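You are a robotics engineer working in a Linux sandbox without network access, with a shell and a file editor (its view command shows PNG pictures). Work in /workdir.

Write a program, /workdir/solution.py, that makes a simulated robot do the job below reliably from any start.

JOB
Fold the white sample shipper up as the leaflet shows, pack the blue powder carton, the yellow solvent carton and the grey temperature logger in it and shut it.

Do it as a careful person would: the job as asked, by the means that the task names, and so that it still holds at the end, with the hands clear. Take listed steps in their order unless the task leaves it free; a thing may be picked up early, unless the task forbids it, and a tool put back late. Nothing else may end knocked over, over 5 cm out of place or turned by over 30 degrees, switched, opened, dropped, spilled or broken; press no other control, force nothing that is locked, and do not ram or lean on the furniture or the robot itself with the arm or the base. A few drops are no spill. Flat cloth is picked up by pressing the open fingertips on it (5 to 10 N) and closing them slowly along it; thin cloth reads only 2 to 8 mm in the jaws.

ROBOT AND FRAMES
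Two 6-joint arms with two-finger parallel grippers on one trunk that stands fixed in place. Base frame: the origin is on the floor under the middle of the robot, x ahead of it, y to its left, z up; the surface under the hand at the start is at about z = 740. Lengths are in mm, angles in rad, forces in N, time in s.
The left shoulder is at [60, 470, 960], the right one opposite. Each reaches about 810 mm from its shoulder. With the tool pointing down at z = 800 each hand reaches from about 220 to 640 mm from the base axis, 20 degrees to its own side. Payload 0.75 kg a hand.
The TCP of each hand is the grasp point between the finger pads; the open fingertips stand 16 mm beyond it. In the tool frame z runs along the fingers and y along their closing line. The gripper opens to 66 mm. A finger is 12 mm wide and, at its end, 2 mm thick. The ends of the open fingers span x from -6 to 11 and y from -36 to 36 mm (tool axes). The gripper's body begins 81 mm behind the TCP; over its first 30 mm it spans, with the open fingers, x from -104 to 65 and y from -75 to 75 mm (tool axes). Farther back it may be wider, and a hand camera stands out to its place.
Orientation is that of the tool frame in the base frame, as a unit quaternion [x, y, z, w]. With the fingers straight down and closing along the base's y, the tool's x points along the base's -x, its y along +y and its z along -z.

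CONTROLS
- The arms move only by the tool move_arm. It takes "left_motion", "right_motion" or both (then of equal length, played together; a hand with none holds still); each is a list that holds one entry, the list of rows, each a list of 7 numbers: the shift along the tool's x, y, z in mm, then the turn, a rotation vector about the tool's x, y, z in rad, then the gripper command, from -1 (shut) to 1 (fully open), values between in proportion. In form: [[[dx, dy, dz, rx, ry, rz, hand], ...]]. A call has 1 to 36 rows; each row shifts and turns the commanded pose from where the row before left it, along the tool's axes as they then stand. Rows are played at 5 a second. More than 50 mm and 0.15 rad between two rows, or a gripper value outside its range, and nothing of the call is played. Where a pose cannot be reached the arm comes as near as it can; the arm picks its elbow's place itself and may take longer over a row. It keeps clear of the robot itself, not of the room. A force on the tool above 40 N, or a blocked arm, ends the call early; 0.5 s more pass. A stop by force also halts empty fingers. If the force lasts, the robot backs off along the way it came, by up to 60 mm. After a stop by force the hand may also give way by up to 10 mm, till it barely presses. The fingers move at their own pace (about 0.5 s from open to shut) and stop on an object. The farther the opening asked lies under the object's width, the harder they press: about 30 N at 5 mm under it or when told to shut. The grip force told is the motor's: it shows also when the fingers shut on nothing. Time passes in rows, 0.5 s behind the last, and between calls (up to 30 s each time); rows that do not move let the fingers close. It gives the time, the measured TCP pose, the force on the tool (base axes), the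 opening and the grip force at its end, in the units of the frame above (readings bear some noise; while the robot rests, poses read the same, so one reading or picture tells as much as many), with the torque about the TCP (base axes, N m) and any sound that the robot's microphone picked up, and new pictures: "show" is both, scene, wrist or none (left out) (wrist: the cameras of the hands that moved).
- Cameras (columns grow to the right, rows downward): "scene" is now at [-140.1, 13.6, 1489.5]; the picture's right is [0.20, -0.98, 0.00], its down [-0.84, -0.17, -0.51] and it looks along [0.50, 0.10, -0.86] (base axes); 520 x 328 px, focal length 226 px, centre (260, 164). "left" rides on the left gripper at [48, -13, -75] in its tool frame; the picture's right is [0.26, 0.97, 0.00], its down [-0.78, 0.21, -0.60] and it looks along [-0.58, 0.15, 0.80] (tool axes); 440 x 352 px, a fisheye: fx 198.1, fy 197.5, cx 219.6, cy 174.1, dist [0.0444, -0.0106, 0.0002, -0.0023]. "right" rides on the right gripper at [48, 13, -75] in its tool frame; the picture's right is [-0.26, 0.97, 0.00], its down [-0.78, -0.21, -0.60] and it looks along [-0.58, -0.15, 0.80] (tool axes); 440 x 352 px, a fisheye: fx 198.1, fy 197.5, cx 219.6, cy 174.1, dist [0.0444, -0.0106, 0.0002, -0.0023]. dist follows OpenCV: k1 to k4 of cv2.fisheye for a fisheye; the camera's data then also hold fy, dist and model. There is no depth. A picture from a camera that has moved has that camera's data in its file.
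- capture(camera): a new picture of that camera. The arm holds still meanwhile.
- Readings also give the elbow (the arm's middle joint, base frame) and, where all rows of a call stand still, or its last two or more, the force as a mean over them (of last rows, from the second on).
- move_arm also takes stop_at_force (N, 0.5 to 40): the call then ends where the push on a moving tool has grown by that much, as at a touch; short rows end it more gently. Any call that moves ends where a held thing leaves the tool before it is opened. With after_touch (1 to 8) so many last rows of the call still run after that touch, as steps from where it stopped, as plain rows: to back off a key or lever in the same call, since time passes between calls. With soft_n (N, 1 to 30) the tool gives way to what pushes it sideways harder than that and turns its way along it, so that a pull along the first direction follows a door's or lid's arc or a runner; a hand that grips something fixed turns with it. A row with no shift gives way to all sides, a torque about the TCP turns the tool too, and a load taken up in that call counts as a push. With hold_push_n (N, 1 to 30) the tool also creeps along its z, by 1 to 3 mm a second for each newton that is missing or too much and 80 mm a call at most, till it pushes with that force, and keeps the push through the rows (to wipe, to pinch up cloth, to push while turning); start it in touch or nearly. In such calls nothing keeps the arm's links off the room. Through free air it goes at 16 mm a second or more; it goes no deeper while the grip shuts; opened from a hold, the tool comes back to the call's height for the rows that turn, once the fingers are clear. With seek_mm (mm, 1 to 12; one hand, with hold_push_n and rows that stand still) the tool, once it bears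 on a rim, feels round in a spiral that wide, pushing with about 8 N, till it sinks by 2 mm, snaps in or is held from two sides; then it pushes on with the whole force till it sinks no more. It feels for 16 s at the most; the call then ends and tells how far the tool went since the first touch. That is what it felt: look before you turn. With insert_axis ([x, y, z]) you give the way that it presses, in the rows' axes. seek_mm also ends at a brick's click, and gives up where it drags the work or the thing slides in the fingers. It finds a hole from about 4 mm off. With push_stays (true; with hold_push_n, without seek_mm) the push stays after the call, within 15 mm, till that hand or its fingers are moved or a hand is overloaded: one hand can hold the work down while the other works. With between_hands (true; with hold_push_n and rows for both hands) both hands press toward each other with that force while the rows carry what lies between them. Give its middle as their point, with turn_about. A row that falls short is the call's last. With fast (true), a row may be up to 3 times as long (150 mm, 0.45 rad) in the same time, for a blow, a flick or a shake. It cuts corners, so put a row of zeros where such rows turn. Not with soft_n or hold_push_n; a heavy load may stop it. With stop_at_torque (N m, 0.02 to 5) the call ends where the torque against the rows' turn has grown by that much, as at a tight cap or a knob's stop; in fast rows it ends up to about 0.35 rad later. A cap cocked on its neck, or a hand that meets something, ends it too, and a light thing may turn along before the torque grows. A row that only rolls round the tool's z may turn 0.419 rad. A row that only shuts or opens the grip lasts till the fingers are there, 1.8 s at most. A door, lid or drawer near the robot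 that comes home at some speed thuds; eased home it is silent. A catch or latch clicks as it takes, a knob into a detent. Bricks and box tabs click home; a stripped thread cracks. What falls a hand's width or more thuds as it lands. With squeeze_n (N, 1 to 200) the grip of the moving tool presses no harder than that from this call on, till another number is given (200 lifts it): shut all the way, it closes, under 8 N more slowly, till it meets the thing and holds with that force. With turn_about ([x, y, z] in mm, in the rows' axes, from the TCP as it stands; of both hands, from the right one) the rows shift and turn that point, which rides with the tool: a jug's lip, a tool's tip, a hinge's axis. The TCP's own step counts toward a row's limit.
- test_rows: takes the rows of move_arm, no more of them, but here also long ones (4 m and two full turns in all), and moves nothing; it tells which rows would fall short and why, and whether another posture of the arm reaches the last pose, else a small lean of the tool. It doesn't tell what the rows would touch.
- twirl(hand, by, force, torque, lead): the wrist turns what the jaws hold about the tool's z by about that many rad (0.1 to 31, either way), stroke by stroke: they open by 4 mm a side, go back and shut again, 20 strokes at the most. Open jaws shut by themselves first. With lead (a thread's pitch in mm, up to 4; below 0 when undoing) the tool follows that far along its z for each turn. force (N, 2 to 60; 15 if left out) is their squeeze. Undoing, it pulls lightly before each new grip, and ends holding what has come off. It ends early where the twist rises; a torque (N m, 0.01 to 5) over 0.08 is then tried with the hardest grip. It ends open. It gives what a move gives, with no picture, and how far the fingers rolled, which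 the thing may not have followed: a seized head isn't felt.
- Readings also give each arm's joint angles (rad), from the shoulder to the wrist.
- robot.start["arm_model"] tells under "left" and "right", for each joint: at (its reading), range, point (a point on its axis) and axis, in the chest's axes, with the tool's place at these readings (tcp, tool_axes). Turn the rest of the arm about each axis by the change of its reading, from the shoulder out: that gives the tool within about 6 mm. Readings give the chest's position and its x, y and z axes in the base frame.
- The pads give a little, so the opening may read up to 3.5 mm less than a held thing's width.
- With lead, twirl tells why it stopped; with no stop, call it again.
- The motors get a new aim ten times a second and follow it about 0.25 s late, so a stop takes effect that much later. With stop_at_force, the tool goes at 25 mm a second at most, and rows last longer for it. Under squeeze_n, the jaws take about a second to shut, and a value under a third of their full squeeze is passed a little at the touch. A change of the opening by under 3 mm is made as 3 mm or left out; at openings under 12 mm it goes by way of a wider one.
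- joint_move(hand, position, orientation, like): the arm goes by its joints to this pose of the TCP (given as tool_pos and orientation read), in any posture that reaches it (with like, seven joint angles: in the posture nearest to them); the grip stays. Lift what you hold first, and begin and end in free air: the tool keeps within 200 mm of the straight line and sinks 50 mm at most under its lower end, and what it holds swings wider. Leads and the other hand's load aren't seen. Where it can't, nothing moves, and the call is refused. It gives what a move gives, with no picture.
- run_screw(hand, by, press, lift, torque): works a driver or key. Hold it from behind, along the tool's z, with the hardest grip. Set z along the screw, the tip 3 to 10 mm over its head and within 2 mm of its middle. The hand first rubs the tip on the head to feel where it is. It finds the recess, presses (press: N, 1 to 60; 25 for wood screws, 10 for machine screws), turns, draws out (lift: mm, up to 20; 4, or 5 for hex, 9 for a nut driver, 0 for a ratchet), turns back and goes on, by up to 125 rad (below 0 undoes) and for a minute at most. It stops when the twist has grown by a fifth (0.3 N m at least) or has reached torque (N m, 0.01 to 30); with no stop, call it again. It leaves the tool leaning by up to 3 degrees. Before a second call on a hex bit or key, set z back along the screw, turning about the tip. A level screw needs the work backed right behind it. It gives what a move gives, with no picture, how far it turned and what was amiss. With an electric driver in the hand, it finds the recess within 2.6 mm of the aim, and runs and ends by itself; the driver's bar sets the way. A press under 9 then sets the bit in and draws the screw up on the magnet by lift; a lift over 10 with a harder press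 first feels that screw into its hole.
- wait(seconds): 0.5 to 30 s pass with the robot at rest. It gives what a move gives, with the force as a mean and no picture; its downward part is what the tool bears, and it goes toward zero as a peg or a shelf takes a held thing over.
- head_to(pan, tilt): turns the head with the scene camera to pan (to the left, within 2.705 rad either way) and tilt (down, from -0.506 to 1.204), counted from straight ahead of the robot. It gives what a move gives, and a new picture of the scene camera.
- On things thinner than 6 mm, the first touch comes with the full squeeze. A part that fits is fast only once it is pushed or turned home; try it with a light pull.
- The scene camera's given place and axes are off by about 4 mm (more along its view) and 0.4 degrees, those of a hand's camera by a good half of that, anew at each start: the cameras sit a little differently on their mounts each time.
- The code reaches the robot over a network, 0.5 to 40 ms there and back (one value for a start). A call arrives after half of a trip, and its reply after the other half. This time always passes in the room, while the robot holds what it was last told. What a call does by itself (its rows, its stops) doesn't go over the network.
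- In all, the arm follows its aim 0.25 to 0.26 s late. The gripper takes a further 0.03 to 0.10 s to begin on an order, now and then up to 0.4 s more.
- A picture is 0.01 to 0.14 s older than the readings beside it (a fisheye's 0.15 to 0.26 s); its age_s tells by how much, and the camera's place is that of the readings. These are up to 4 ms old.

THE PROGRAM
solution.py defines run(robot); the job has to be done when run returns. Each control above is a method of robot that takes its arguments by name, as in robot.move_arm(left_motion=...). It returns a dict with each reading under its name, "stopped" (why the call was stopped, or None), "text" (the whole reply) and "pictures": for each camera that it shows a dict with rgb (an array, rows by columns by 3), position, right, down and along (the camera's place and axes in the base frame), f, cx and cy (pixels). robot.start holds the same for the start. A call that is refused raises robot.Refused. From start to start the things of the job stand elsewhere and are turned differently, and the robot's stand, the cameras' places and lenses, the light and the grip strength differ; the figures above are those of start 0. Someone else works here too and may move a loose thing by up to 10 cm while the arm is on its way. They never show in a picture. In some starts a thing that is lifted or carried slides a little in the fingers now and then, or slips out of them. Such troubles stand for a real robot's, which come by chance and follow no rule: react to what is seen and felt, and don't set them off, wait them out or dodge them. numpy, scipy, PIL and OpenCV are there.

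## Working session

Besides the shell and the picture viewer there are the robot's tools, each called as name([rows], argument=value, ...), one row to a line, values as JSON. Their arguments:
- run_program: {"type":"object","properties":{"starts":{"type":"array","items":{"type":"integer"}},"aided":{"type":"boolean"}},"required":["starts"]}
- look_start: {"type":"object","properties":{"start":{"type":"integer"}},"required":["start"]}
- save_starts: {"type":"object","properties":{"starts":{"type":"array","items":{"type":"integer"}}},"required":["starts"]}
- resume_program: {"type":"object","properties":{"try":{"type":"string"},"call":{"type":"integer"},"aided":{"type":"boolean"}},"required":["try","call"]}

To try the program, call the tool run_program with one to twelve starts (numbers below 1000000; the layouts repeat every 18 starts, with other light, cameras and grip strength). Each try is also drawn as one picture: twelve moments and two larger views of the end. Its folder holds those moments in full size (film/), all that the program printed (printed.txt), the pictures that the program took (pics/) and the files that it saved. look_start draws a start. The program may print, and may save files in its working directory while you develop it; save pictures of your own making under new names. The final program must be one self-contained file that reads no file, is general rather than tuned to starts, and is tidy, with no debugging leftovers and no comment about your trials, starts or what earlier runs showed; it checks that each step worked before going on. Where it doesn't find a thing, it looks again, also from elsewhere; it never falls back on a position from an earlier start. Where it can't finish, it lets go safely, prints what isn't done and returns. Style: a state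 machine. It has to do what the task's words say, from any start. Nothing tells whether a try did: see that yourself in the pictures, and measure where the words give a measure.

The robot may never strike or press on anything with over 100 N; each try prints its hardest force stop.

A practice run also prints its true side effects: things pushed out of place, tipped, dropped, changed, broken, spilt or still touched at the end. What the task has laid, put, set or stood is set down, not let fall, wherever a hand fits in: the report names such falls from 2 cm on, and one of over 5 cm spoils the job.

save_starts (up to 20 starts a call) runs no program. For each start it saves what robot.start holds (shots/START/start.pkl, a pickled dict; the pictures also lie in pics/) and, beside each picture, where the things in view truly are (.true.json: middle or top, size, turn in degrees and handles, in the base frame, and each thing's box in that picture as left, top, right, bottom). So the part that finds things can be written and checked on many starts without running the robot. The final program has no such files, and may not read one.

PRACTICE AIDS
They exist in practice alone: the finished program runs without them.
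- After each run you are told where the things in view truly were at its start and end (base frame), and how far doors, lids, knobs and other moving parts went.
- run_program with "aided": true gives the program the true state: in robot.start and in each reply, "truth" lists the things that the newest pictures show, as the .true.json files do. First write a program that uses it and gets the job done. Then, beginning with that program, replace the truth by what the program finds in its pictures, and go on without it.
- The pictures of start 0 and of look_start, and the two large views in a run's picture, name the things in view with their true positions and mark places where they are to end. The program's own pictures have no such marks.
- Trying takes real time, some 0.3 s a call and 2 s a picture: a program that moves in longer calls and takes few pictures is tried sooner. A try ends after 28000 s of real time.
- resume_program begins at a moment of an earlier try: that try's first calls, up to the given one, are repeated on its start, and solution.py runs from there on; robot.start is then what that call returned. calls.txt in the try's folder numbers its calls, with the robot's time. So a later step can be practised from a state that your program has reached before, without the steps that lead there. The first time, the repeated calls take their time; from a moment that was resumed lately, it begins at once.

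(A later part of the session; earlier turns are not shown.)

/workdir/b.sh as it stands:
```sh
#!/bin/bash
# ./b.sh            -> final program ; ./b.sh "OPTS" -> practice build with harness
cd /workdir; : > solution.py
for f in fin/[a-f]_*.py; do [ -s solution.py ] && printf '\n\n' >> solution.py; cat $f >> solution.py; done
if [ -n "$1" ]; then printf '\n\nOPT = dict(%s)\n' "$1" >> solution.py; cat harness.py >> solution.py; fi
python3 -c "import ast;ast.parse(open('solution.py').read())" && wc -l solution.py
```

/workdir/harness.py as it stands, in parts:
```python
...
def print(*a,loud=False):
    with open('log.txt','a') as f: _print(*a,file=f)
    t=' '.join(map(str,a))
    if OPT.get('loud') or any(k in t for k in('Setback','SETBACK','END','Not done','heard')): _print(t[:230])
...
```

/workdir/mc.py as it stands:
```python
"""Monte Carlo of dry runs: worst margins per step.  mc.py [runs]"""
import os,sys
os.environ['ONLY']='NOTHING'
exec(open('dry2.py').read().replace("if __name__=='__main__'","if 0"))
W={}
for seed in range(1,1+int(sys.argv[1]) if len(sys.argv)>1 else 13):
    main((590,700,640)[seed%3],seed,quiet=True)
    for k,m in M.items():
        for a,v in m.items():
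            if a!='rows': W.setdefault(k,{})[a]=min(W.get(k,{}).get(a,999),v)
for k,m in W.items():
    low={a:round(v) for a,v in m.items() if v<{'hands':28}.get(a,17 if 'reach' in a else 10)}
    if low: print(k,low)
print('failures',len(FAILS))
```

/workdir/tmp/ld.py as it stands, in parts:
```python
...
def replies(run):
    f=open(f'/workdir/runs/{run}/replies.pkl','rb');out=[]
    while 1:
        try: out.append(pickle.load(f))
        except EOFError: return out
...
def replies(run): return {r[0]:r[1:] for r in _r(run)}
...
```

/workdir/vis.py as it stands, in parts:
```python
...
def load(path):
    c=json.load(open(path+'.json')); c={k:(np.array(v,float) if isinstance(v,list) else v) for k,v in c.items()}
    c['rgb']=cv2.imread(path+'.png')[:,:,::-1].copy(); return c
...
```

```bash
cd /workdir && cut -c1-200 runs/075_start164/log.txt; python3 - <<'E'
import pickle
f=open('runs/075_start164/replies.pkl','rb')
while 1:
    try: n,name,w,kw,r,t=pickle.load(f)
    except EOFError: break
    if r['stopped'] or name=='joint_move': print(n,name,w,r['stopped'],r['time_s'],r['left_contact_force'],r['right_contact_force'])
E
```

```text
== 188 FRONT_WALL t=575 real=1
189 front_wall.hold_down 247-0 at 376 46 -1 err -7 -0 -0 LBE86(+0) IW72(+3) RFE88(-1) LS89(-1) WT46(-3) FW50(-0) LFE89(-2) RBE87(+0) RS86(-0)
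191  > front_wall.roll_bent r [  20.8 -110.    80.1] F[-7. -6.  4.] w46.1 377 45 741 -1 0
191 front_wall.roll_bent 262-0 at 377 45 -1 err -6 -0 -0 
192  > front_wall.roll_bent r [ 23.4 -47.1  47.2] F[ -8. -19.   6.] w46.8 377 45 742 -1 0 IW69 RFE92 FW91 LFE92
193  > front_wall.roll_bent r [ 22.5 -47.5  44.7] F[ -2. -12.  -5.] w43.7 377 45 742 -1 0
194  > front_wall.roll_bent r [ 22.1 -46.8  40.6] F[ 1. -8. -6.] w40.3 377 45 741 -1 0
195  > front_wall.roll_bent r [ 22.6 -46.   38.5] F[-0. -7. -5.] w37.0 377 45 742 -1 0
196  > front_wall.roll_bent r [ 21.5 -45.2  37.2] F[ -9. -15.   3.] w33.6 377 45 743 -1 1 BW2
197  > front_wall.roll_bent r [ 21.9 -45.8  34.5] F[ -9. -15.   2.] w31.0 377 45 742 -1 1 IW72 WT51
198  > front_wall.roll_bent r [ 22.4 -44.4  31.1] F[-10. -18.   2.] w31.4 377 45 742 -1 1 LFE90
199  > front_wall.roll_bent r [ 22.9 -47.   27.7] F[7. 8. 1.] w27.8 378 45 741 0 0 IW78 WT57
202  > front_wall.roll_bent r [ 23.2 -48.2  24.2] F[ 9. 13.  1.] w26.4 378 45 741 0 0 IW83 RFE90 WT61 BW0 FW88
205  > front_wall.roll_bent r [ 23.1 -46.5  27.1] F[-11. -21.   1.] w26.4 378 45 743 0 1
206  > front_wall.roll_bent r [ 23.3 -47.1  24. ] F[5. 2. 2.] w26.4 378 45 742 0 0 RFE92 FW90
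207  > front_wall.roll_bent r [ 23.  -47.5  21.4] F[7. 7. 4.] w26.4 378 45 741 0 0 IW85
208  > front_wall.roll_bent r [ 23.  -47.5  21.4] F[6. 6. 3.] w26.2 378 45 741 0 0
209  > front_wall.roll_bent r [ 21.8 -48.1  17.4] F[ 9. 13. -1.] w25.9 378 45 741 0 0 IW89 RFE89 WT64 FW88
210  > front_wall.roll_bent r [ 21.4 -48.7  15.9] F[12. 17. -1.] w25.9 378 45 741 0 0
211  > front_wall.roll_bent r [ 20.8 -50.1  13.7] F[13. 20. -3.] w23.3 378 45 741 0 0 IW95
212  > front_wall.roll_bent r [ 21.4 -51.2  13.4] F[13. 20. -4.] w23.3 378 45 741 0 0
213  > front_wall.roll_bent r [ 21.4 -51.2  12.5] F[12. 20. -4.] w19.4 378 45 741 0 0 IW98 WT66 RS87
214  > squeeze.sink r [ 21.  -51.8  11.1] F[0. 2. 3.] w19.4 378 45 741 0 0
215  > draw_down.squeeze r [ 21.8 -55.1  11.4] F[12. 19. -4.] w8.2 379 46 741 0 0 IW111 WT69 FW90
216  > seat.draw_down r [ 20.7 -56.1   1.8] F[10. 15. 20.] w9.1 379 45 741 0 0 IW108 WT73
217  > seat.draw_down r [ 20.6 -56.1   2.4] F[ -9. -11.   5.] w9.1 379 45 741 0 0
218  > seat.draw_down r [ 22.7 -56.2  14.6] F[12. 17. -4.] w16.1 379 45 741 0 0
219  > squeeze.sink r [ 23.3 -57.3   8.3] F[-0.  2.  4.] w16.1 379 45 741 0 0
220  > draw_down.squeeze r [ 22.4 -56.2   7.7] F[-11. -15.   3.] w8.2 379 45 741 0 0
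221  > seat.draw_down r [ 22.  -56.1   2.6] F[-7. -8. 18.] w9.1 379 45 741 0 0
222  > seat.draw_down r [ 21.6 -56.6   2.6] F[-13. -17.   4.] w9.1 379 45 741 0 0
223  > seat.draw_down r [ 23.1 -56.5  11.7] F[ 5.  8. -5.] w16.1 379 45 741 0 0 IW105
224  > front_wall.seat r [ 22.8 -56.2  11.7] F[ 6. 10. -5.] w66.0 379 45 741 0 0
231 inspect.find_box 504-0 at 378 47 0 err -7 -1 -0 IW105(-10) WT73(+12)
231 front_wall.inspect 505-0 455-0 456-0 449-0 at 378 47 0 err -7 -1 -0 IW105(-13) RFE90(-6) WT73(+16)
231 front_wall.inspect 505-0 at 378 47 0 err -7 -1 -0 IW105(-14) RFE90(-7) WT73(+17)
== 231 FRONT_WALL t=660 real=96
== 231 LOCK t=660 real=96
232 lock.press_rim 250-0 at 378 47 0 err -5 0 -1 IW105(-8) WT73(+10)
233 lock.press_rim heard: click, click
== 235 LID t=676 real=105
halted
END t=676 real=105 at 377 46 0 err -4 1 -1 LBE86(+0) IW97(-0) RFE90(-1) LS89(+0) WT82(+0) FW89(+1) LFE90(-1) RBE87(+0) RS89(+0)
199 move_arm front_wall.roll_bent stopped in row 2 (right hand): the held thing left the tool; the commanded pose is now the measured one 597.1 [0.0, 0.8, 3.1] [7.2, 7.4, 1.4]
200 joint_move front_wall.roll_bent.command None 597.9 [-3.0, 2.5, 21.9] [7.8, 6.7, 2.0]
201 joint_move front_wall.roll_bent.command None 599.2 [-4.6, 4.3, 25.2] [-9.9, -19.4, 1.2]
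202 move_arm front_wall.roll_bent stopped in row 2 (right hand): the held thing left the tool; the commanded pose is now the measured one 600.5 [0.2, -0.3, 2.9] [8.9, 12.8, 1.2]
203 joint_move front_wall.roll_bent.command None 601.3 [-0.6, 1.1, 21.4] [9.3, 12.6, -0.1]
204 joint_move front_wall.roll_bent.command None 602.1 [-2.9, 2.5, 26.5] [-11.0, -20.9, 1.2]
```

```bash
cd /workdir && cp -r fin tmp/fin_v4 && ./b.sh && python3 mc.py 3 2>&1 | tail -30; ./b.sh "setbacks=6"
```

```text
2097 solution.py
front_wall.seat.draw_down {'rfing': 7}
lid.fold {'lbox': 9}
shut.tuck_in {'lbox': -11}
shut.lift_off {'lbox': -10}
failures 0
2223 solution.py
```

run_program(starts=[177,178,179,180,181,182,183,184,185,186,187,188], aided=true)

```text
start 177: the program ran to its end; ended at 860 s after 272 calls; force stops 0; side effects: none; picture: runs/076_start177/film.png
truly, at the start (base frame, mm): white sample shipper middle [254.0, 307.0, 741.0], turned 24.0 degrees; blue powder carton middle [462.0, -83.0, 755.0], turned 167.0 degrees; white sample shipper inside top [253.0, 309.0, 743.0], turned 24.0 degrees; yellow solvent carton middle [442.0, 12.0, 755.0], turned -86.0 degrees; grey temperature logger middle [286.0, -24.0, 749.0], turned -121.0 degrees; white sample shipper right side middle [353.0, 352.0, 741.0], turned to 0.0 degrees (shut 90.0, open 0.0); white sample shipper right front ear middle [387.0, 276.0, 741.0], turned to -0.0 degrees (shut 90.0, open 0.0); white sample shipper right back ear middle [319.0, 425.0, 741.0], turned to 0.0 degrees (shut 90.0, open 0.0); white sample shipper front wall middle [288.0, 233.0, 741.0], turned to -0.0 degrees (shut 90.0, open 0.0); white sample shipper wall top middle [298.0, 211.0, 741.0], turned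 to -0.0 degrees (shut 90.0, open 0.0); white sample shipper right lid wing middle [277.0, 492.0, 741.0], turned to 0.0 degrees (shut 90.0, open 0.0); white sample shipper back wall middle [221.0, 381.0, 741.0], turned to -0.0 degrees (shut 90.0, open 0.0); white sample shipper inner wall middle [308.0, 189.0, 741.0], turned to -0.0 degrees (shut 90.0, open 0.0); shipper leaflet middle [692.0, 375.0, 873.0], turned -84.0 degrees; white sample shipper lid middle [189.0, 449.0, 741.0], turned to -0.0 degrees (shut 90.0, open 0.0); white sample shipper lid flap middle [160.0, 514.0, 741.0], turned to 0.0 degrees (shut 90.0, open 0.0)
truly, at the end (base frame, mm): white sample shipper inside top [374.0, -36.0, 743.0], turned -2.0 degrees; white sample shipper wall top middle [372.0, -94.0, 784.0], turned to 92.8 degrees (shut 90.0, open 0.0); shipper leaflet middle [692.0, 375.0, 873.0], turned -84.0 degrees; white sample shipper front wall middle [372.0, -97.0, 763.0], turned to 89.3 degrees (shut 90.0, open 0.0); white sample shipper inner wall middle [372.0, -90.0, 763.0], turned to 86.3 degrees (shut 90.0, open 0.0)
truly, parts that move: white sample shipper right side turns from 90 (shut) to 0 (open) degrees: 0 at the start, 0 to 152.3 on the way, 90.4 at the end; white sample shipper right front ear turns from 90 (shut) to 0 (open) degrees: -0 at the start, -50.7 to 150.6 on the way, 89.6 at the end; white sample shipper right back ear turns from 90 (shut) to 0 (open) degrees: 0 at the start, -50.7 to 150.4 on the way, 89.4 at the end; white sample shipper front wall turns from 90 (shut) to 0 (open) degrees: -0 at the start, -2.7 to 90.5 on the way, 89.3 at the end; white sample shipper wall top turns from 90 (shut) to 0 (open) degrees: -0 at the start, -0.6 to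 98 on the way, 92.8 at the end; white sample shipper right lid wing turns from 90 (shut) to 0 (open) degrees: 0 at the start, 0 to 151.3 on the way, 87.8 at the end; white sample shipper back wall turns from 90 (shut) to 0 (open) degrees: -0 at the start, -2.5 to 90.6 on the way, 87.2 at the end; white sample shipper inner wall turns from 90 (shut) to 0 (open) degrees: -0 at the start, -0 to 109.5 on the way, 86.3 at the end
197 seat.draw_down heard: click, click
END t=860 real=677 at 374 -38 -2 err 2 6 1 RBE89(-1) RW88(+3) BW87(-2) LID96(+1) RS90(+2) FL84(-26) RFE90(-1) FW89(-1) WT93(-9) IW86(+9) LS90(+3) LFE90(-5) LBE89(-3) LW88(+1)

start 178: the program ran to its end; ended at 800 s after 241 calls; force stops 0; side effects: none; picture: runs/076_start178/film.png
truly, at the start (base frame, mm): white sample shipper middle [462.0, 234.0, 741.0], turned -13.0 degrees; blue powder carton middle [467.0, -94.0, 755.0], turned -137.0 degrees; white sample shipper inside top [462.0, 236.0, 743.0], turned -13.0 degrees; yellow solvent carton middle [532.0, 30.0, 755.0], turned 5.0 degrees; grey temperature logger middle [465.0, -191.0, 749.0], turned 162.0 degrees; white sample shipper left side middle [356.0, 259.0, 741.0], turned to 0.0 degrees (shut 90.0, open 0.0); white sample shipper back wall middle [480.0, 313.0, 741.0], turned to -0.0 degrees (shut 90.0, open 0.0); white sample shipper left back ear middle [375.0, 337.0, 741.0], turned to 0.0 degrees (shut 90.0, open 0.0); white sample shipper front wall middle [443.0, 156.0, 741.0], turned to -0.0 degrees (shut 90.0, open 0.0); white sample shipper left front ear middle [338.0, 178.0, 741.0], turned to -0.0 degrees (shut 90.0, open 0.0); white sample shipper wall top middle [438.0, 131.0, 741.0], turned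 to -0.0 degrees (shut 90.0, open 0.0); white sample shipper lid middle [497.0, 386.0, 741.0], turned to -0.0 degrees (shut 90.0, open 0.0); white sample shipper left lid wing middle [403.0, 411.0, 741.0], turned to 0.0 degrees (shut 90.0, open 0.0); white sample shipper right side middle [567.0, 210.0, 741.0], turned to 0.0 degrees (shut 90.0, open 0.0); white sample shipper inner wall middle [432.0, 108.0, 741.0], turned to 0.0 degrees (shut 90.0, open 0.0); white sample shipper right back ear middle [585.0, 288.0, 741.0], turned to 0.0 degrees (shut 90.0, open 0.0)
truly, at the end (base frame, mm): white sample shipper inside top [389.0, -37.0, 743.0], turned -1.0 degrees; white sample shipper wall top middle [388.0, -94.0, 784.0], turned to 90.7 degrees (shut 90.0, open 0.0); white sample shipper front wall middle [388.0, -98.0, 763.0], turned to 89.3 degrees (shut 90.0, open 0.0); white sample shipper inner wall middle [388.0, -91.0, 763.0], turned to 88.4 degrees (shut 90.0, open 0.0); white sample shipper lid flap middle [388.0, -86.0, 766.0], turned to 85.7 degrees (shut 90.0, open 0.0)
truly, parts that move: white sample shipper left side turns from 90 (shut) to 0 (open) degrees: 0 at the start, 0 to 149 on the way, 89.5 at the end; white sample shipper back wall turns from 90 (shut) to 0 (open) degrees: -0 at the start, -2.9 to 90.6 on the way, 87.1 at the end; white sample shipper left back ear turns from 90 (shut) to 0 (open) degrees: 0 at the start, -38.6 to 150.1 on the way, 89.3 at the end; white sample shipper front wall turns from 90 (shut) to 0 (open) degrees: -0 at the start, -2.6 to 90 on the way, 89.3 at the end; white sample shipper left front ear turns from 90 (shut) to 0 (open) degrees: -0 at the start, -38.6 to 150.6 on the way, 89.6 at the end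; white sample shipper wall top turns from 90 (shut) to 0 (open) degrees: -0 at the start, -0.6 to 98 on the way, 90.7 at the end; white sample shipper lid turns from 90 (shut) to 0 (open) degrees: -0 at the start, -0.5 to 93.8 on the way, 93.8 at the end; white sample shipper left lid wing turns from 90 (shut) to 0 (open) degrees: 0 at the start, 0 to 152 on the way, 88.6 at the end
15 SETBACK [('clear', 1697), ('run', 1577)]
Setback while moving the items out of the way: the logger is not between the fingers.
166 seat.draw_down heard: click, click
END t=800 real=602 at 389 -38 -1 err -7 4 0 LW89(-0) LBE89(-1) LS90(+3) LID94(-1) FL86(-25) BW87(+1) LFE90(-8) IW88(+9) WT91(-9) RW88(+1) FW89(-1) RBE89(-2) RS90(+2) RFE90(-5)

start 179: the program ran to its end; ended at 863 s after 266 calls; force stops 0; side effects: none; picture: runs/076_start179/film.png
truly, at the start (base frame, mm): white sample shipper middle [320.0, 231.0, 741.0], turned -84.0 degrees; blue powder carton middle [241.0, -142.0, 755.0], turned 34.0 degrees; white sample shipper inside top [322.0, 231.0, 743.0], turned -84.0 degrees; yellow solvent carton middle [456.0, -21.0, 755.0], turned 104.0 degrees; grey temperature logger middle [318.0, 14.0, 749.0], turned -83.0 degrees; white sample shipper back wall middle [400.0, 239.0, 741.0], turned to -0.0 degrees (shut 90.0, open 0.0); white sample shipper lid middle [475.0, 248.0, 741.0], turned to -0.0 degrees (shut 90.0, open 0.0); white sample shipper left back ear middle [388.0, 347.0, 741.0], turned to 0.0 degrees (shut 90.0, open 0.0); white sample shipper left side middle [308.0, 338.0, 741.0], turned to 0.0 degrees (shut 90.0, open 0.0); white sample shipper left lid wing middle [468.0, 345.0, 741.0], turned to 0.0 degrees (shut 90.0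, open 0.0); white sample shipper right back ear middle [411.0, 132.0, 741.0], turned to 0.0 degrees (shut 90.0, open 0.0); white sample shipper right side middle [332.0, 123.0, 741.0], turned to 0.0 degrees (shut 90.0, open 0.0); white sample shipper right lid wing middle [488.0, 151.0, 741.0], turned to 0.0 degrees (shut 90.0, open 0.0); white sample shipper front wall middle [240.0, 222.0, 741.0], turned to -0.0 degrees (shut 90.0, open 0.0); white sample shipper lid flap middle [546.0, 255.0, 741.0], turned to 0.0 degrees (shut 90.0, open 0.0); white sample shipper wall top middle [215.0, 219.0, 741.0], turned to -0.0 degrees (shut 90.0, open 0.0)
truly, at the end (base frame, mm): white sample shipper inside top [379.0, -33.0, 743.0], turned -1.0 degrees; white sample shipper wall top middle [378.0, -90.0, 785.0], turned to 89.7 degrees (shut 90.0, open 0.0); white sample shipper front wall middle [378.0, -94.0, 763.0], turned to 89.3 degrees (shut 90.0, open 0.0); white sample shipper inner wall middle [378.0, -87.0, 763.0], turned to 89.4 degrees (shut 90.0, open 0.0); white sample shipper lid flap middle [378.0, -82.0, 764.0], turned to 85.0 degrees (shut 90.0, open 0.0)
truly, parts that move: white sample shipper back wall turns from 90 (shut) to 0 (open) degrees: -0 at the start, -2.4 to 90.6 on the way, 87.1 at the end; white sample shipper lid turns from 90 (shut) to 0 (open) degrees: -0 at the start, -0.7 to 94.5 on the way, 94.5 at the end; white sample shipper left back ear turns from 90 (shut) to 0 (open) degrees: 0 at the start, -32.4 to 149.5 on the way, 89.3 at the end; white sample shipper left side turns from 90 (shut) to 0 (open) degrees: 0 at the start, 0 to 147.6 on the way, 89.6 at the end; white sample shipper left lid wing turns from 90 (shut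) to 0 (open) degrees: 0 at the start, 0 to 150.6 on the way, 87.8 at the end; white sample shipper right back ear turns from 90 (shut) to 0 (open) degrees: 0 at the start, -25.6 to 151.4 on the way, 89.3 at the end; white sample shipper right side turns from 90 (shut) to 0 (open) degrees: 0 at the start, 0 to 145.3 on the way, 89.6 at the end; white sample shipper right lid wing turns from 90 (shut) to 0 (open) degrees: 0 at the start, 0 to 151.2 on the way, 88 at the end
20 SETBACK [('clear', 1696), ('approach', 1566)]
Setback while moving the items out of the way: the yellow carton is not where it was.
191 seat.draw_down heard: click, click
END t=863 real=667 at 379 -34 -1 err 2 1 0 LS90(+4) LFE90(-9) LBE89(-2) RS90(+2) RFE90(-6) RBE89(-1) LW88(+1) FW89(-0) BW87(-3) RW88(+0) WT90(-7) IW89(+7) LID94(-2) FL85(-25)

start 180: the program ran to its end; ended at 902 s after 265 calls; force stops 0; side effects: none; picture: runs/076_start180/film.png
truly, at the start (base frame, mm): white sample shipper middle [362.0, 279.0, 741.0], turned 6.0 degrees; blue powder carton middle [318.0, -79.0, 755.0], turned 115.0 degrees; white sample shipper inside top [362.0, 281.0, 743.0], turned 6.0 degrees; yellow solvent carton middle [312.0, 22.0, 755.0], turned 53.0 degrees; grey temperature logger middle [233.0, -63.0, 749.0], turned 54.0 degrees; white sample shipper inner wall middle [375.0, 149.0, 741.0], turned to 0.0 degrees (shut 90.0, open 0.0); white sample shipper left front ear middle [263.0, 186.0, 741.0], turned to -0.0 degrees (shut 90.0, open 0.0); white sample shipper wall top middle [372.0, 174.0, 741.0], turned to -0.0 degrees (shut 90.0, open 0.0); white sample shipper front wall middle [370.0, 199.0, 741.0], turned to -0.0 degrees (shut 90.0, open 0.0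); white sample shipper left side middle [254.0, 268.0, 741.0], turned to 0.0 degrees (shut 90.0, open 0.0); white sample shipper lid middle [347.0, 434.0, 741.0], turned to -0.0 degrees (shut 90.0, open 0.0); white sample shipper right lid wing middle [444.0, 446.0, 741.0], turned to 0.0 degrees (shut 90.0, open 0.0); white sample shipper back wall middle [354.0, 359.0, 741.0], turned to -0.0 degrees (shut 90.0, open 0.0); white sample shipper right back ear middle [462.0, 369.0, 741.0], turned to 0.0 degrees (shut 90.0, open 0.0); white sample shipper right front ear middle [477.0, 207.0, 741.0], turned to -0.0 degrees (shut 90.0, open 0.0); white sample shipper lid flap middle [340.0, 505.0, 741.0], turned to 0.0 degrees (shut 90.0, open 0.0)
truly, at the end (base frame, mm): white sample shipper inside top [373.0, -40.0, 743.0], turned -2.0 degrees; white sample shipper wall top middle [371.0, -98.0, 785.0], turned to 87.8 degrees (shut 90.0, open 0.0); white sample shipper front wall middle [371.0, -101.0, 763.0], turned to 89.3 degrees (shut 90.0, open 0.0); white sample shipper inner wall middle [371.0, -94.0, 764.0], turned to 91.2 degrees (shut 90.0, open 0.0); white sample shipper lid flap middle [372.0, -89.0, 764.0], turned to 84.9 degrees (shut 90.0, open 0.0)
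truly, parts that move: white sample shipper inner wall turns from 90 (shut) to 0 (open) degrees: 0 at the start, 0 to 109.5 on the way, 91.2 at the end; white sample shipper left front ear turns from 90 (shut) to 0 (open) degrees: -0 at the start, -40.4 to 150.7 on the way, 89.6 at the end; white sample shipper wall top turns from 90 (shut) to 0 (open) degrees: -0 at the start, -0.5 to 97.7 on the way, 87.8 at the end; white sample shipper front wall turns from 90 (shut) to 0 (open) degrees: -0 at the start, -3 to 90 on the way, 89.3 at the end; white sample shipper left side turns from 90 (shut) to 0 (open) degrees: 0 at the start, 0 to 149.5 on the way, 89.4 at the end; white sample shipper lid turns from 90 (shut) to 0 (open) degrees: -0 at the start, -0.3 to 94.6 on the way, 94.6 at the end; white sample shipper right lid wing turns from 90 (shut) to 0 (open) degrees: 0 at the start, -0.7 to 150.3 on the way, 87.6 at the end; white sample shipper back wall turns from 90 (shut) to 0 (open) degrees: -0 at the start, -2.2 to 90.6 on the way, 87.2 at the end
24 SETBACK [('clear', 1696), ('approach', 1566)]
Setback while moving the items out of the way: the yellow carton is not where it was.
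190 seat.draw_down heard: click, click
END t=902 real=662 at 373 -42 -2 err -3 6 1 LW88(+1) LID95(-0) FL85(-24) IW91(+5) LFE90(-8) WT88(-6) BW87(-5) LBE89(-1) FW89(+0) RW88(+1) LS89(+4) RBE89(-1) RS90(+2) RFE90(-7)

start 181: the program ran to its end; ended at 814 s after 243 calls; force stops 0; side effects: none; picture: runs/076_start181/film.png
truly, at the start (base frame, mm): white sample shipper middle [424.0, 244.0, 741.0], turned 60.0 degrees; blue powder carton middle [278.0, -93.0, 755.0], turned 45.0 degrees; white sample shipper inside top [422.0, 244.0, 743.0], turned 60.0 degrees; yellow solvent carton middle [319.0, 62.0, 755.0], turned 129.0 degrees; grey temperature logger middle [497.0, -55.0, 749.0], turned 10.0 degrees; white sample shipper left front ear middle [441.0, 109.0, 741.0], turned to -0.0 degrees (shut 90.0, open 0.0); white sample shipper left side middle [369.0, 150.0, 741.0], turned to 0.0 degrees (shut 90.0, open 0.0); white sample shipper back wall middle [354.0, 284.0, 741.0], turned to -0.0 degrees (shut 90.0, open 0.0); white sample shipper left back ear middle [300.0, 191.0, 741.0], turned to 0.0 degrees (shut 90.0, open 0.0); white sample shipper lid middle [289.0, 322.0, 741.0], turned to -0.0 degrees (shut 90.0, open 0.0); white sample shipper right back ear middle [409.0, 377.0, 741.0], turned to 0.0 degrees (shut 90.0, open 0.0); white sample shipper right side middle [478.0, 337.0, 741.0], turned to 0.0 degrees (shut 90.0, open 0.0); white sample shipper left lid wing middle [237.0, 239.0, 741.0], turned to 0.0 degrees (shut 90.0, open 0.0); white sample shipper front wall middle [493.0, 203.0, 741.0], turned to -0.0 degrees (shut 90.0, open 0.0); white sample shipper right lid wing middle [335.0, 408.0, 741.0], turned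 to 0.0 degrees (shut 90.0, open 0.0); white sample shipper wall top middle [515.0, 190.0, 741.0], turned to -0.0 degrees (shut 90.0, open 0.0)
truly, at the end (base frame, mm): white sample shipper inside top [378.0, -33.0, 743.0], turned -1.0 degrees; white sample shipper wall top middle [377.0, -91.0, 785.0], turned to 90.1 degrees (shut 90.0, open 0.0); shipper leaflet middle [678.0, 379.0, 873.0], turned -80.0 degrees; white sample shipper front wall middle [377.0, -94.0, 763.0], turned to 89.3 degrees (shut 90.0, open 0.0); white sample shipper inner wall middle [377.0, -87.0, 763.0], turned to 88.9 degrees (shut 90.0, open 0.0); white sample shipper lid flap middle [377.0, -83.0, 764.0], turned to 84.9 degrees (shut 90.0, open 0.0)
truly, parts that move: white sample shipper left front ear turns from 90 (shut) to 0 (open) degrees: -0 at the start, -36.3 to 150.7 on the way, 89.5 at the end; white sample shipper left side turns from 90 (shut) to 0 (open) degrees: 0 at the start, 0 to 148.5 on the way, 89.4 at the end; white sample shipper back wall turns from 90 (shut) to 0 (open) degrees: -0 at the start, -2.3 to 90.6 on the way, 87.2 at the end; white sample shipper left back ear turns from 90 (shut) to 0 (open) degrees: 0 at the start, -36.3 to 149.8 on the way, 89.4 at the end; white sample shipper lid turns from 90 (shut) to 0 (open) degrees: -0 at the start, -0.3 to 94.6 on the way, 94.6 at the end; white sample shipper right back ear turns from 90 (shut) to 0 (open) degrees: 0 at the start, -44.1 to 150.6 on the way, 89.3 at the end; white sample shipper right side turns from 90 (shut) to 0 (open) degrees: 0 at the start, 0 to 150.5 on the way, 90 at the end; white sample shipper left lid wing turns from 90 (shut) to 0 (open) degrees: 0 at the start, 0 to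 150.5 on the way, 87.4 at the end
168 seat.draw_down heard: click, click
END t=814 real=629 at 378 -35 -1 err -0 -6 -0 RW88(+2) FL85(-25) LID95(-0) RBE89(-0) LFE90(-6) LS89(+4) BW87(-5) LW87(+0) LBE89(-1) RS90(+2) FW89(+2) RFE90(-7) WT90(-8) IW89(+6)

start 182: the program ran to its end; ended at 766 s after 240 calls; force stops 0; side effects: none; picture: runs/076_start182/film.png
truly, at the start (base frame, mm): white sample shipper middle [431.0, 125.0, 741.0], turned -23.0 degrees; blue powder carton middle [351.0, -355.0, 755.0], turned -36.0 degrees; white sample shipper inside top [432.0, 127.0, 743.0], turned -23.0 degrees; yellow solvent carton middle [403.0, -133.0, 755.0], turned 165.0 degrees; grey temperature logger middle [309.0, -78.0, 749.0], turned -129.0 degrees; white sample shipper left front ear middle [300.0, 91.0, 741.0], turned to -0.0 degrees (shut 90.0, open 0.0); white sample shipper left side middle [332.0, 167.0, 741.0], turned to 0.0 degrees (shut 90.0, open 0.0); white sample shipper inner wall middle [381.0, 6.0, 741.0], turned to 0.0 degrees (shut 90.0, open 0.0); white sample shipper wall top middle [390.0, 28.0, 741.0], turned to -0.0 degrees (shut 90.0, open 0.0); white sample shipper front wall middle [400.0, 51.0, 741.0], turned to -0.0 degrees (shut 90.0, open 0.0); white sample shipper left back ear middle [363.0, 241.0, 741.0], turned to 0.0 degrees (shut 90.0, open 0.0); white sample shipper right front ear middle [499.0, 7.0, 741.0], turned to -0.0 degrees (shut 90.0, open 0.0); white sample shipper back wall middle [463.0, 200.0, 741.0], turned to -0.0 degrees (shut 90.0, open 0.0); white sample shipper right side middle [531.0, 83.0, 741.0], turned to 0.0 degrees (shut 90.0, open 0.0); white sample shipper left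 lid wing middle [403.0, 310.0, 741.0], turned to 0.0 degrees (shut 90.0, open 0.0); white sample shipper lid middle [492.0, 269.0, 741.0], turned to -0.0 degrees (shut 90.0, open 0.0)
truly, at the end (base frame, mm): white sample shipper inside top [391.0, -28.0, 743.0], turned -1.0 degrees; white sample shipper wall top middle [390.0, -86.0, 785.0], turned to 89.3 degrees (shut 90.0, open 0.0); white sample shipper front wall middle [390.0, -89.0, 763.0], turned to 89.3 degrees (shut 90.0, open 0.0); white sample shipper inner wall middle [390.0, -82.0, 763.0], turned to 89.8 degrees (shut 90.0, open 0.0)
truly, parts that move: white sample shipper left front ear turns from 90 (shut) to 0 (open) degrees: -0 at the start, -42.8 to 149.7 on the way, 89.6 at the end; white sample shipper left side turns from 90 (shut) to 0 (open) degrees: 0 at the start, 0 to 150 on the way, 90 at the end; white sample shipper inner wall turns from 90 (shut) to 0 (open) degrees: 0 at the start, 0 to 109.5 on the way, 89.8 at the end; white sample shipper wall top turns from 90 (shut) to 0 (open) degrees: -0 at the start, -0.5 to 98.1 on the way, 89.3 at the end; white sample shipper front wall turns from 90 (shut) to 0 (open) degrees: -0 at the start, -1 to 90.5 on the way, 89.3 at the end; white sample shipper left back ear turns from 90 (shut) to 0 (open) degrees: 0 at the start, -42.7 to 150.5 on the way, 89.4 at the end; white sample shipper right front ear turns from 90 (shut) to 0 (open) degrees: -0 at the start, -27.9 to 151 on the way, 89.6 at the end; white sample shipper back wall turns from 90 (shut) to 0 (open) degrees: -0 at the start, -4.5 to 90.6 on the way, 87.2 at the end
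165 seat.draw_down heard: click, click
END t=766 real=613 at 391 -30 -1 err -7 2 -0 LW88(+1) LBE89(-1) IW90(+3) WT89(-10) FL85(-24) FW89(-2) LID95(-2) RFE90(-4) LS90(+3) LFE90(-7) BW87(+2) RW88(+1) RBE89(-1) RS89(+3)

start 183: the program ran to its end; ended at 839 s after 263 calls; force stops 1, the hardest at 40 N; side effects: none; picture: runs/076_start183/film.png
truly, at the start (base frame, mm): white sample shipper middle [472.0, 174.0, 741.0], turned 70.0 degrees; blue powder carton middle [359.0, -209.0, 755.0], turned 82.0 degrees; white sample shipper inside top [470.0, 175.0, 743.0], turned 70.0 degrees; yellow solvent carton middle [327.0, -8.0, 755.0], turned -170.0 degrees; grey temperature logger middle [524.0, -60.0, 749.0], turned -137.0 degrees; white sample shipper left lid wing middle [289.0, 136.0, 741.0], turned to 0.0 degrees (shut 90.0, open 0.0); white sample shipper lid middle [325.0, 227.0, 741.0], turned to -0.0 degrees (shut 90.0, open 0.0); white sample shipper left back ear middle [360.0, 100.0, 741.0], turned to 0.0 degrees (shut 90.0, open 0.0); white sample shipper back wall middle [396.0, 201.0, 741.0], turned to -0.0 degrees (shut 90.0, open 0.0); white sample shipper left side middle [436.0, 72.0, 741.0], turned to 0.0 degrees (shut 90.0, open 0.0); white sample shipper lid flap middle [258.0, 251.0, 741.0], turned to 0.0 degrees (shut 90.0, open 0.0); white sample shipper left front ear middle [514.0, 45.0, 741.0], turned to -0.0 degrees (shut 90.0, open 0.0); white sample shipper right lid wing middle [355.0, 320.0, 741.0], turned to 0.0 degrees (shut 90.0, open 0.0); white sample shipper right back ear middle [433.0, 303.0, 741.0], turned to 0.0 degrees (shut 90.0, open 0.0); white sample shipper right side middle [508.0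, 276.0, 741.0], turned to 0.0 degrees (shut 90.0, open 0.0); white sample shipper front wall middle [548.0, 147.0, 741.0], turned to -0.0 degrees (shut 90.0, open 0.0)
truly, at the end (base frame, mm): white sample shipper middle [385.0, -35.0, 741.0], turned 0.0 degrees; white sample shipper inside top [385.0, -33.0, 743.0], turned 0.0 degrees; white sample shipper wall top middle [385.0, -91.0, 785.0], turned to 90.7 degrees (shut 90.0, open 0.0); white sample shipper front wall middle [385.0, -94.0, 763.0], turned to 89.3 degrees (shut 90.0, open 0.0); white sample shipper inner wall middle [385.0, -87.0, 763.0], turned to 88.4 degrees (shut 90.0, open 0.0); white sample shipper lid flap middle [385.0, -83.0, 766.0], turned to 85.8 degrees (shut 90.0, open 0.0)
truly, parts that move: white sample shipper left lid wing turns from 90 (shut) to 0 (open) degrees: 0 at the start, 0 to 150 on the way, 87.7 at the end; white sample shipper lid turns from 90 (shut) to 0 (open) degrees: -0 at the start, -0.6 to 93.7 on the way, 93.7 at the end; white sample shipper left back ear turns from 90 (shut) to 0 (open) degrees: 0 at the start, -39.3 to 150.1 on the way, 89.3 at the end; white sample shipper back wall turns from 90 (shut) to 0 (open) degrees: -0 at the start, -2.4 to 90.6 on the way, 87.1 at the end; white sample shipper left side turns from 90 (shut) to 0 (open) degrees: 0 at the start, 0 to 149.2 on the way, 89.9 at the end; white sample shipper lid flap turns from 90 (shut) to 0 (open) degrees: 0 at the start, -16.8 to 113.9 on the way, 85.8 at the end; white sample shipper left front ear turns from 90 (shut) to 0 (open) degrees: -0 at the start, -39.4 to 149.9 on the way, 89.6 at the end; white sample shipper right lid wing turns from 90 (shut) to 0 (open) degrees: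 0 at the start, 0 to 149.8 on the way, 87.5 at the end
50 SETBACK [('place', 1763), ('slide', 1756), ('stroke', 1736), ('play', 1011)]
Setback while bringing the blank between the hands: a move ended early: stopped in row 4 (left hand): the force on the tool passed its limit at 40 N (the readings are from after the stop); the commanded pose is now the measured on
188 seat.draw_down heard: click, click
END t=839 real=643 at 385 -35 0 err -3 -1 -1 RW88(+2) FL86(-28) RBE89(-1) LID94(+2) LS90(+3) LBE89(-0) LFE90(-8) LW88(-2) BW87(-2) RS90(+3) FW89(-0) RFE90(-7) WT91(-9) IW88(+7)

start 184: the program ran to its end; ended at 852 s after 258 calls; force stops 0; side effects: none; picture: runs/076_start184/film.png
truly, at the start (base frame, mm): white sample shipper middle [317.0, 333.0, 741.0], turned -79.0 degrees; blue powder carton middle [449.0, 137.0, 755.0], turned -51.0 degrees; white sample shipper inside top [319.0, 333.0, 743.0], turned -79.0 degrees; yellow solvent carton middle [315.0, 126.0, 755.0], turned -42.0 degrees; grey temperature logger middle [314.0, -95.0, 749.0], turned 121.0 degrees; white sample shipper right front ear middle [256.0, 211.0, 741.0], turned to -0.0 degrees (shut 90.0, open 0.0); white sample shipper left back ear middle [375.0, 454.0, 741.0], turned to 0.0 degrees (shut 90.0, open 0.0); white sample shipper back wall middle [396.0, 348.0, 741.0], turned to -0.0 degrees (shut 90.0, open 0.0); white sample shipper left lid wing middle [455.0, 459.0, 741.0], turned to 0.0 degrees (shut 90.0, open 0.0); white sample shipper right side middle [337.0, 227.0, 741.0], turned to 0.0 degrees (shut 90.0, open 0.0); white sample shipper lid middle [470.0, 362.0, 741.0], turned to -0.0 degrees (shut 90.0, open 0.0); white sample shipper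 left side middle [296.0, 439.0, 741.0], turned to 0.0 degrees (shut 90.0, open 0.0); white sample shipper lid flap middle [540.0, 376.0, 741.0], turned to 0.0 degrees (shut 90.0, open 0.0); white sample shipper right back ear middle [416.0, 242.0, 741.0], turned to 0.0 degrees (shut 90.0, open 0.0); white sample shipper right lid wing middle [491.0, 267.0, 741.0], turned to 0.0 degrees (shut 90.0, open 0.0); white sample shipper left front ear middle [215.0, 423.0, 741.0], turned to -0.0 degrees (shut 90.0, open 0.0)
truly, at the end (base frame, mm): white sample shipper inside top [379.0, -26.0, 743.0], turned 0.0 degrees; white sample shipper wall top middle [379.0, -84.0, 785.0], turned to 89.5 degrees (shut 90.0, open 0.0); white sample shipper front wall middle [379.0, -87.0, 763.0], turned to 89.3 degrees (shut 90.0, open 0.0); white sample shipper inner wall middle [379.0, -80.0, 763.0], turned to 89.6 degrees (shut 90.0, open 0.0); white sample shipper lid flap middle [379.0, -76.0, 765.0], turned to 85.6 degrees (shut 90.0, open 0.0)
truly, parts that move: white sample shipper right front ear turns from 90 (shut) to 0 (open) degrees: -0 at the start, -28.8 to 151.1 on the way, 89.6 at the end; white sample shipper left back ear turns from 90 (shut) to 0 (open) degrees: 0 at the start, -27.9 to 150.1 on the way, 89.3 at the end; white sample shipper back wall turns from 90 (shut) to 0 (open) degrees: -0 at the start, -2.8 to 90.6 on the way, 87.1 at the end; white sample shipper left lid wing turns from 90 (shut) to 0 (open) degrees: 0 at the start, 0 to 150 on the way, 88 at the end; white sample shipper right side turns from 90 (shut) to 0 (open) degrees: 0 at the start, 0 to 146.8 on the way, 89.3 at the end; white sample shipper lid turns from 90 (shut) to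 0 (open) degrees: -0 at the start, -1.4 to 93.9 on the way, 93.9 at the end; white sample shipper left side turns from 90 (shut) to 0 (open) degrees: 0 at the start, 0 to 146.5 on the way, 89.3 at the end; white sample shipper lid flap turns from 90 (shut) to 0 (open) degrees: 0 at the start, -12.5 to 103.7 on the way, 85.6 at the end
14 SETBACK [('clear', 1696), ('approach', 1566)]
Setback while moving the items out of the way: the logger is not where it was.
183 seat.draw_down heard: click, click
END t=852 real=667 at 379 -28 0 err -0 -3 -1 LS89(+3) LFE90(-6) LBE89(-1) FW89(+0) BW87(-2) WT90(-8) LW88(+1) IW90(+5) LID94(+2) RFE90(-7) RS89(+3) FL86(-27) RW88(+2) RBE89(-1)

start 185: the program ran to its end; ended at 843 s after 258 calls; force stops 0; side effects: none; picture: runs/076_start185/film.png
truly, at the start (base frame, mm): white sample shipper middle [397.0, 237.0, 741.0], turned -69.0 degrees; blue powder carton middle [387.0, -49.0, 755.0], turned -67.0 degrees; white sample shipper inside top [399.0, 238.0, 743.0], turned -69.0 degrees; yellow solvent carton middle [382.0, -176.0, 755.0], turned 126.0 degrees; grey temperature logger middle [494.0, 58.0, 749.0], turned -70.0 degrees; white sample shipper left back ear middle [433.0, 366.0, 741.0], turned to 0.0 degrees (shut 90.0, open 0.0); white sample shipper left lid wing middle [511.0, 385.0, 741.0], turned to 0.0 degrees (shut 90.0, open 0.0); white sample shipper back wall middle [473.0, 266.0, 741.0], turned to -0.0 degrees (shut 90.0, open 0.0); white sample shipper lid middle [543.0, 293.0, 741.0], turned to -0.0 degrees (shut 90.0, open 0.0); white sample shipper left side middle [358.0, 338.0, 741.0], turned to 0.0 degrees (shut 90.0, open 0.0); white sample shipper lid flap middle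 [609.0, 319.0, 741.0], turned to 0.0 degrees (shut 90.0, open 0.0); white sample shipper right front ear middle [359.0, 106.0, 741.0], turned to -0.0 degrees (shut 90.0, open 0.0); white sample shipper left front ear middle [281.0, 308.0, 741.0], turned to -0.0 degrees (shut 90.0, open 0.0); white sample shipper right lid wing middle [581.0, 203.0, 741.0], turned to 0.0 degrees (shut 90.0, open 0.0); white sample shipper right back ear middle [511.0, 165.0, 741.0], turned to 0.0 degrees (shut 90.0, open 0.0); white sample shipper front wall middle [322.0, 208.0, 741.0], turned to -0.0 degrees (shut 90.0, open 0.0)
truly, at the end (base frame, mm): white sample shipper inside top [377.0, -37.0, 743.0], turned -1.0 degrees; white sample shipper wall top middle [376.0, -95.0, 784.0], turned to 90.8 degrees (shut 90.0, open 0.0); white sample shipper front wall middle [376.0, -98.0, 763.0], turned to 89.3 degrees (shut 90.0, open 0.0); white sample shipper inner wall middle [376.0, -91.0, 763.0], turned to 88.3 degrees (shut 90.0, open 0.0)
truly, parts that move: white sample shipper left back ear turns from 90 (shut) to 0 (open) degrees: 0 at the start, -40 to 150.4 on the way, 89.4 at the end; white sample shipper left lid wing turns from 90 (shut) to 0 (open) degrees: 0 at the start, 0 to 150.5 on the way, 87.7 at the end; white sample shipper back wall turns from 90 (shut) to 0 (open) degrees: -0 at the start, -2.4 to 90.6 on the way, 87.2 at the end; white sample shipper lid turns from 90 (shut) to 0 (open) degrees: -0 at the start, -1.1 to 94.9 on the way, 94.9 at the end; white sample shipper left side turns from 90 (shut) to 0 (open) degrees: 0 at the start, 0 to 149.4 on the way, 89.5 at the end; white sample shipper lid flap turns from 90 (shut) to 0 (open) degrees: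 0 at the start, -12.7 to 102.1 on the way, 84.6 at the end; white sample shipper right front ear turns from 90 (shut) to 0 (open) degrees: -0 at the start, -36.8 to 149.6 on the way, 89.6 at the end; white sample shipper left front ear turns from 90 (shut) to 0 (open) degrees: -0 at the start, -40 to 151.4 on the way, 89.6 at the end
183 seat.draw_down heard: click, click
END t=842 real=667 at 377 -39 -1 err 4 3 0 RFE90(-1) LS90(+3) LFE90(-10) LBE89(-0) IW88(+8) RS90(+2) WT91(-9) LW88(+0) FW89(-1) BW87(-1) RBE89(-1) LID95(+1) FL85(-26) RW88(+2)

start 186: the program ran to its end; ended at 776 s after 232 calls; force stops 0; side effects: none; picture: runs/076_start186/film.png
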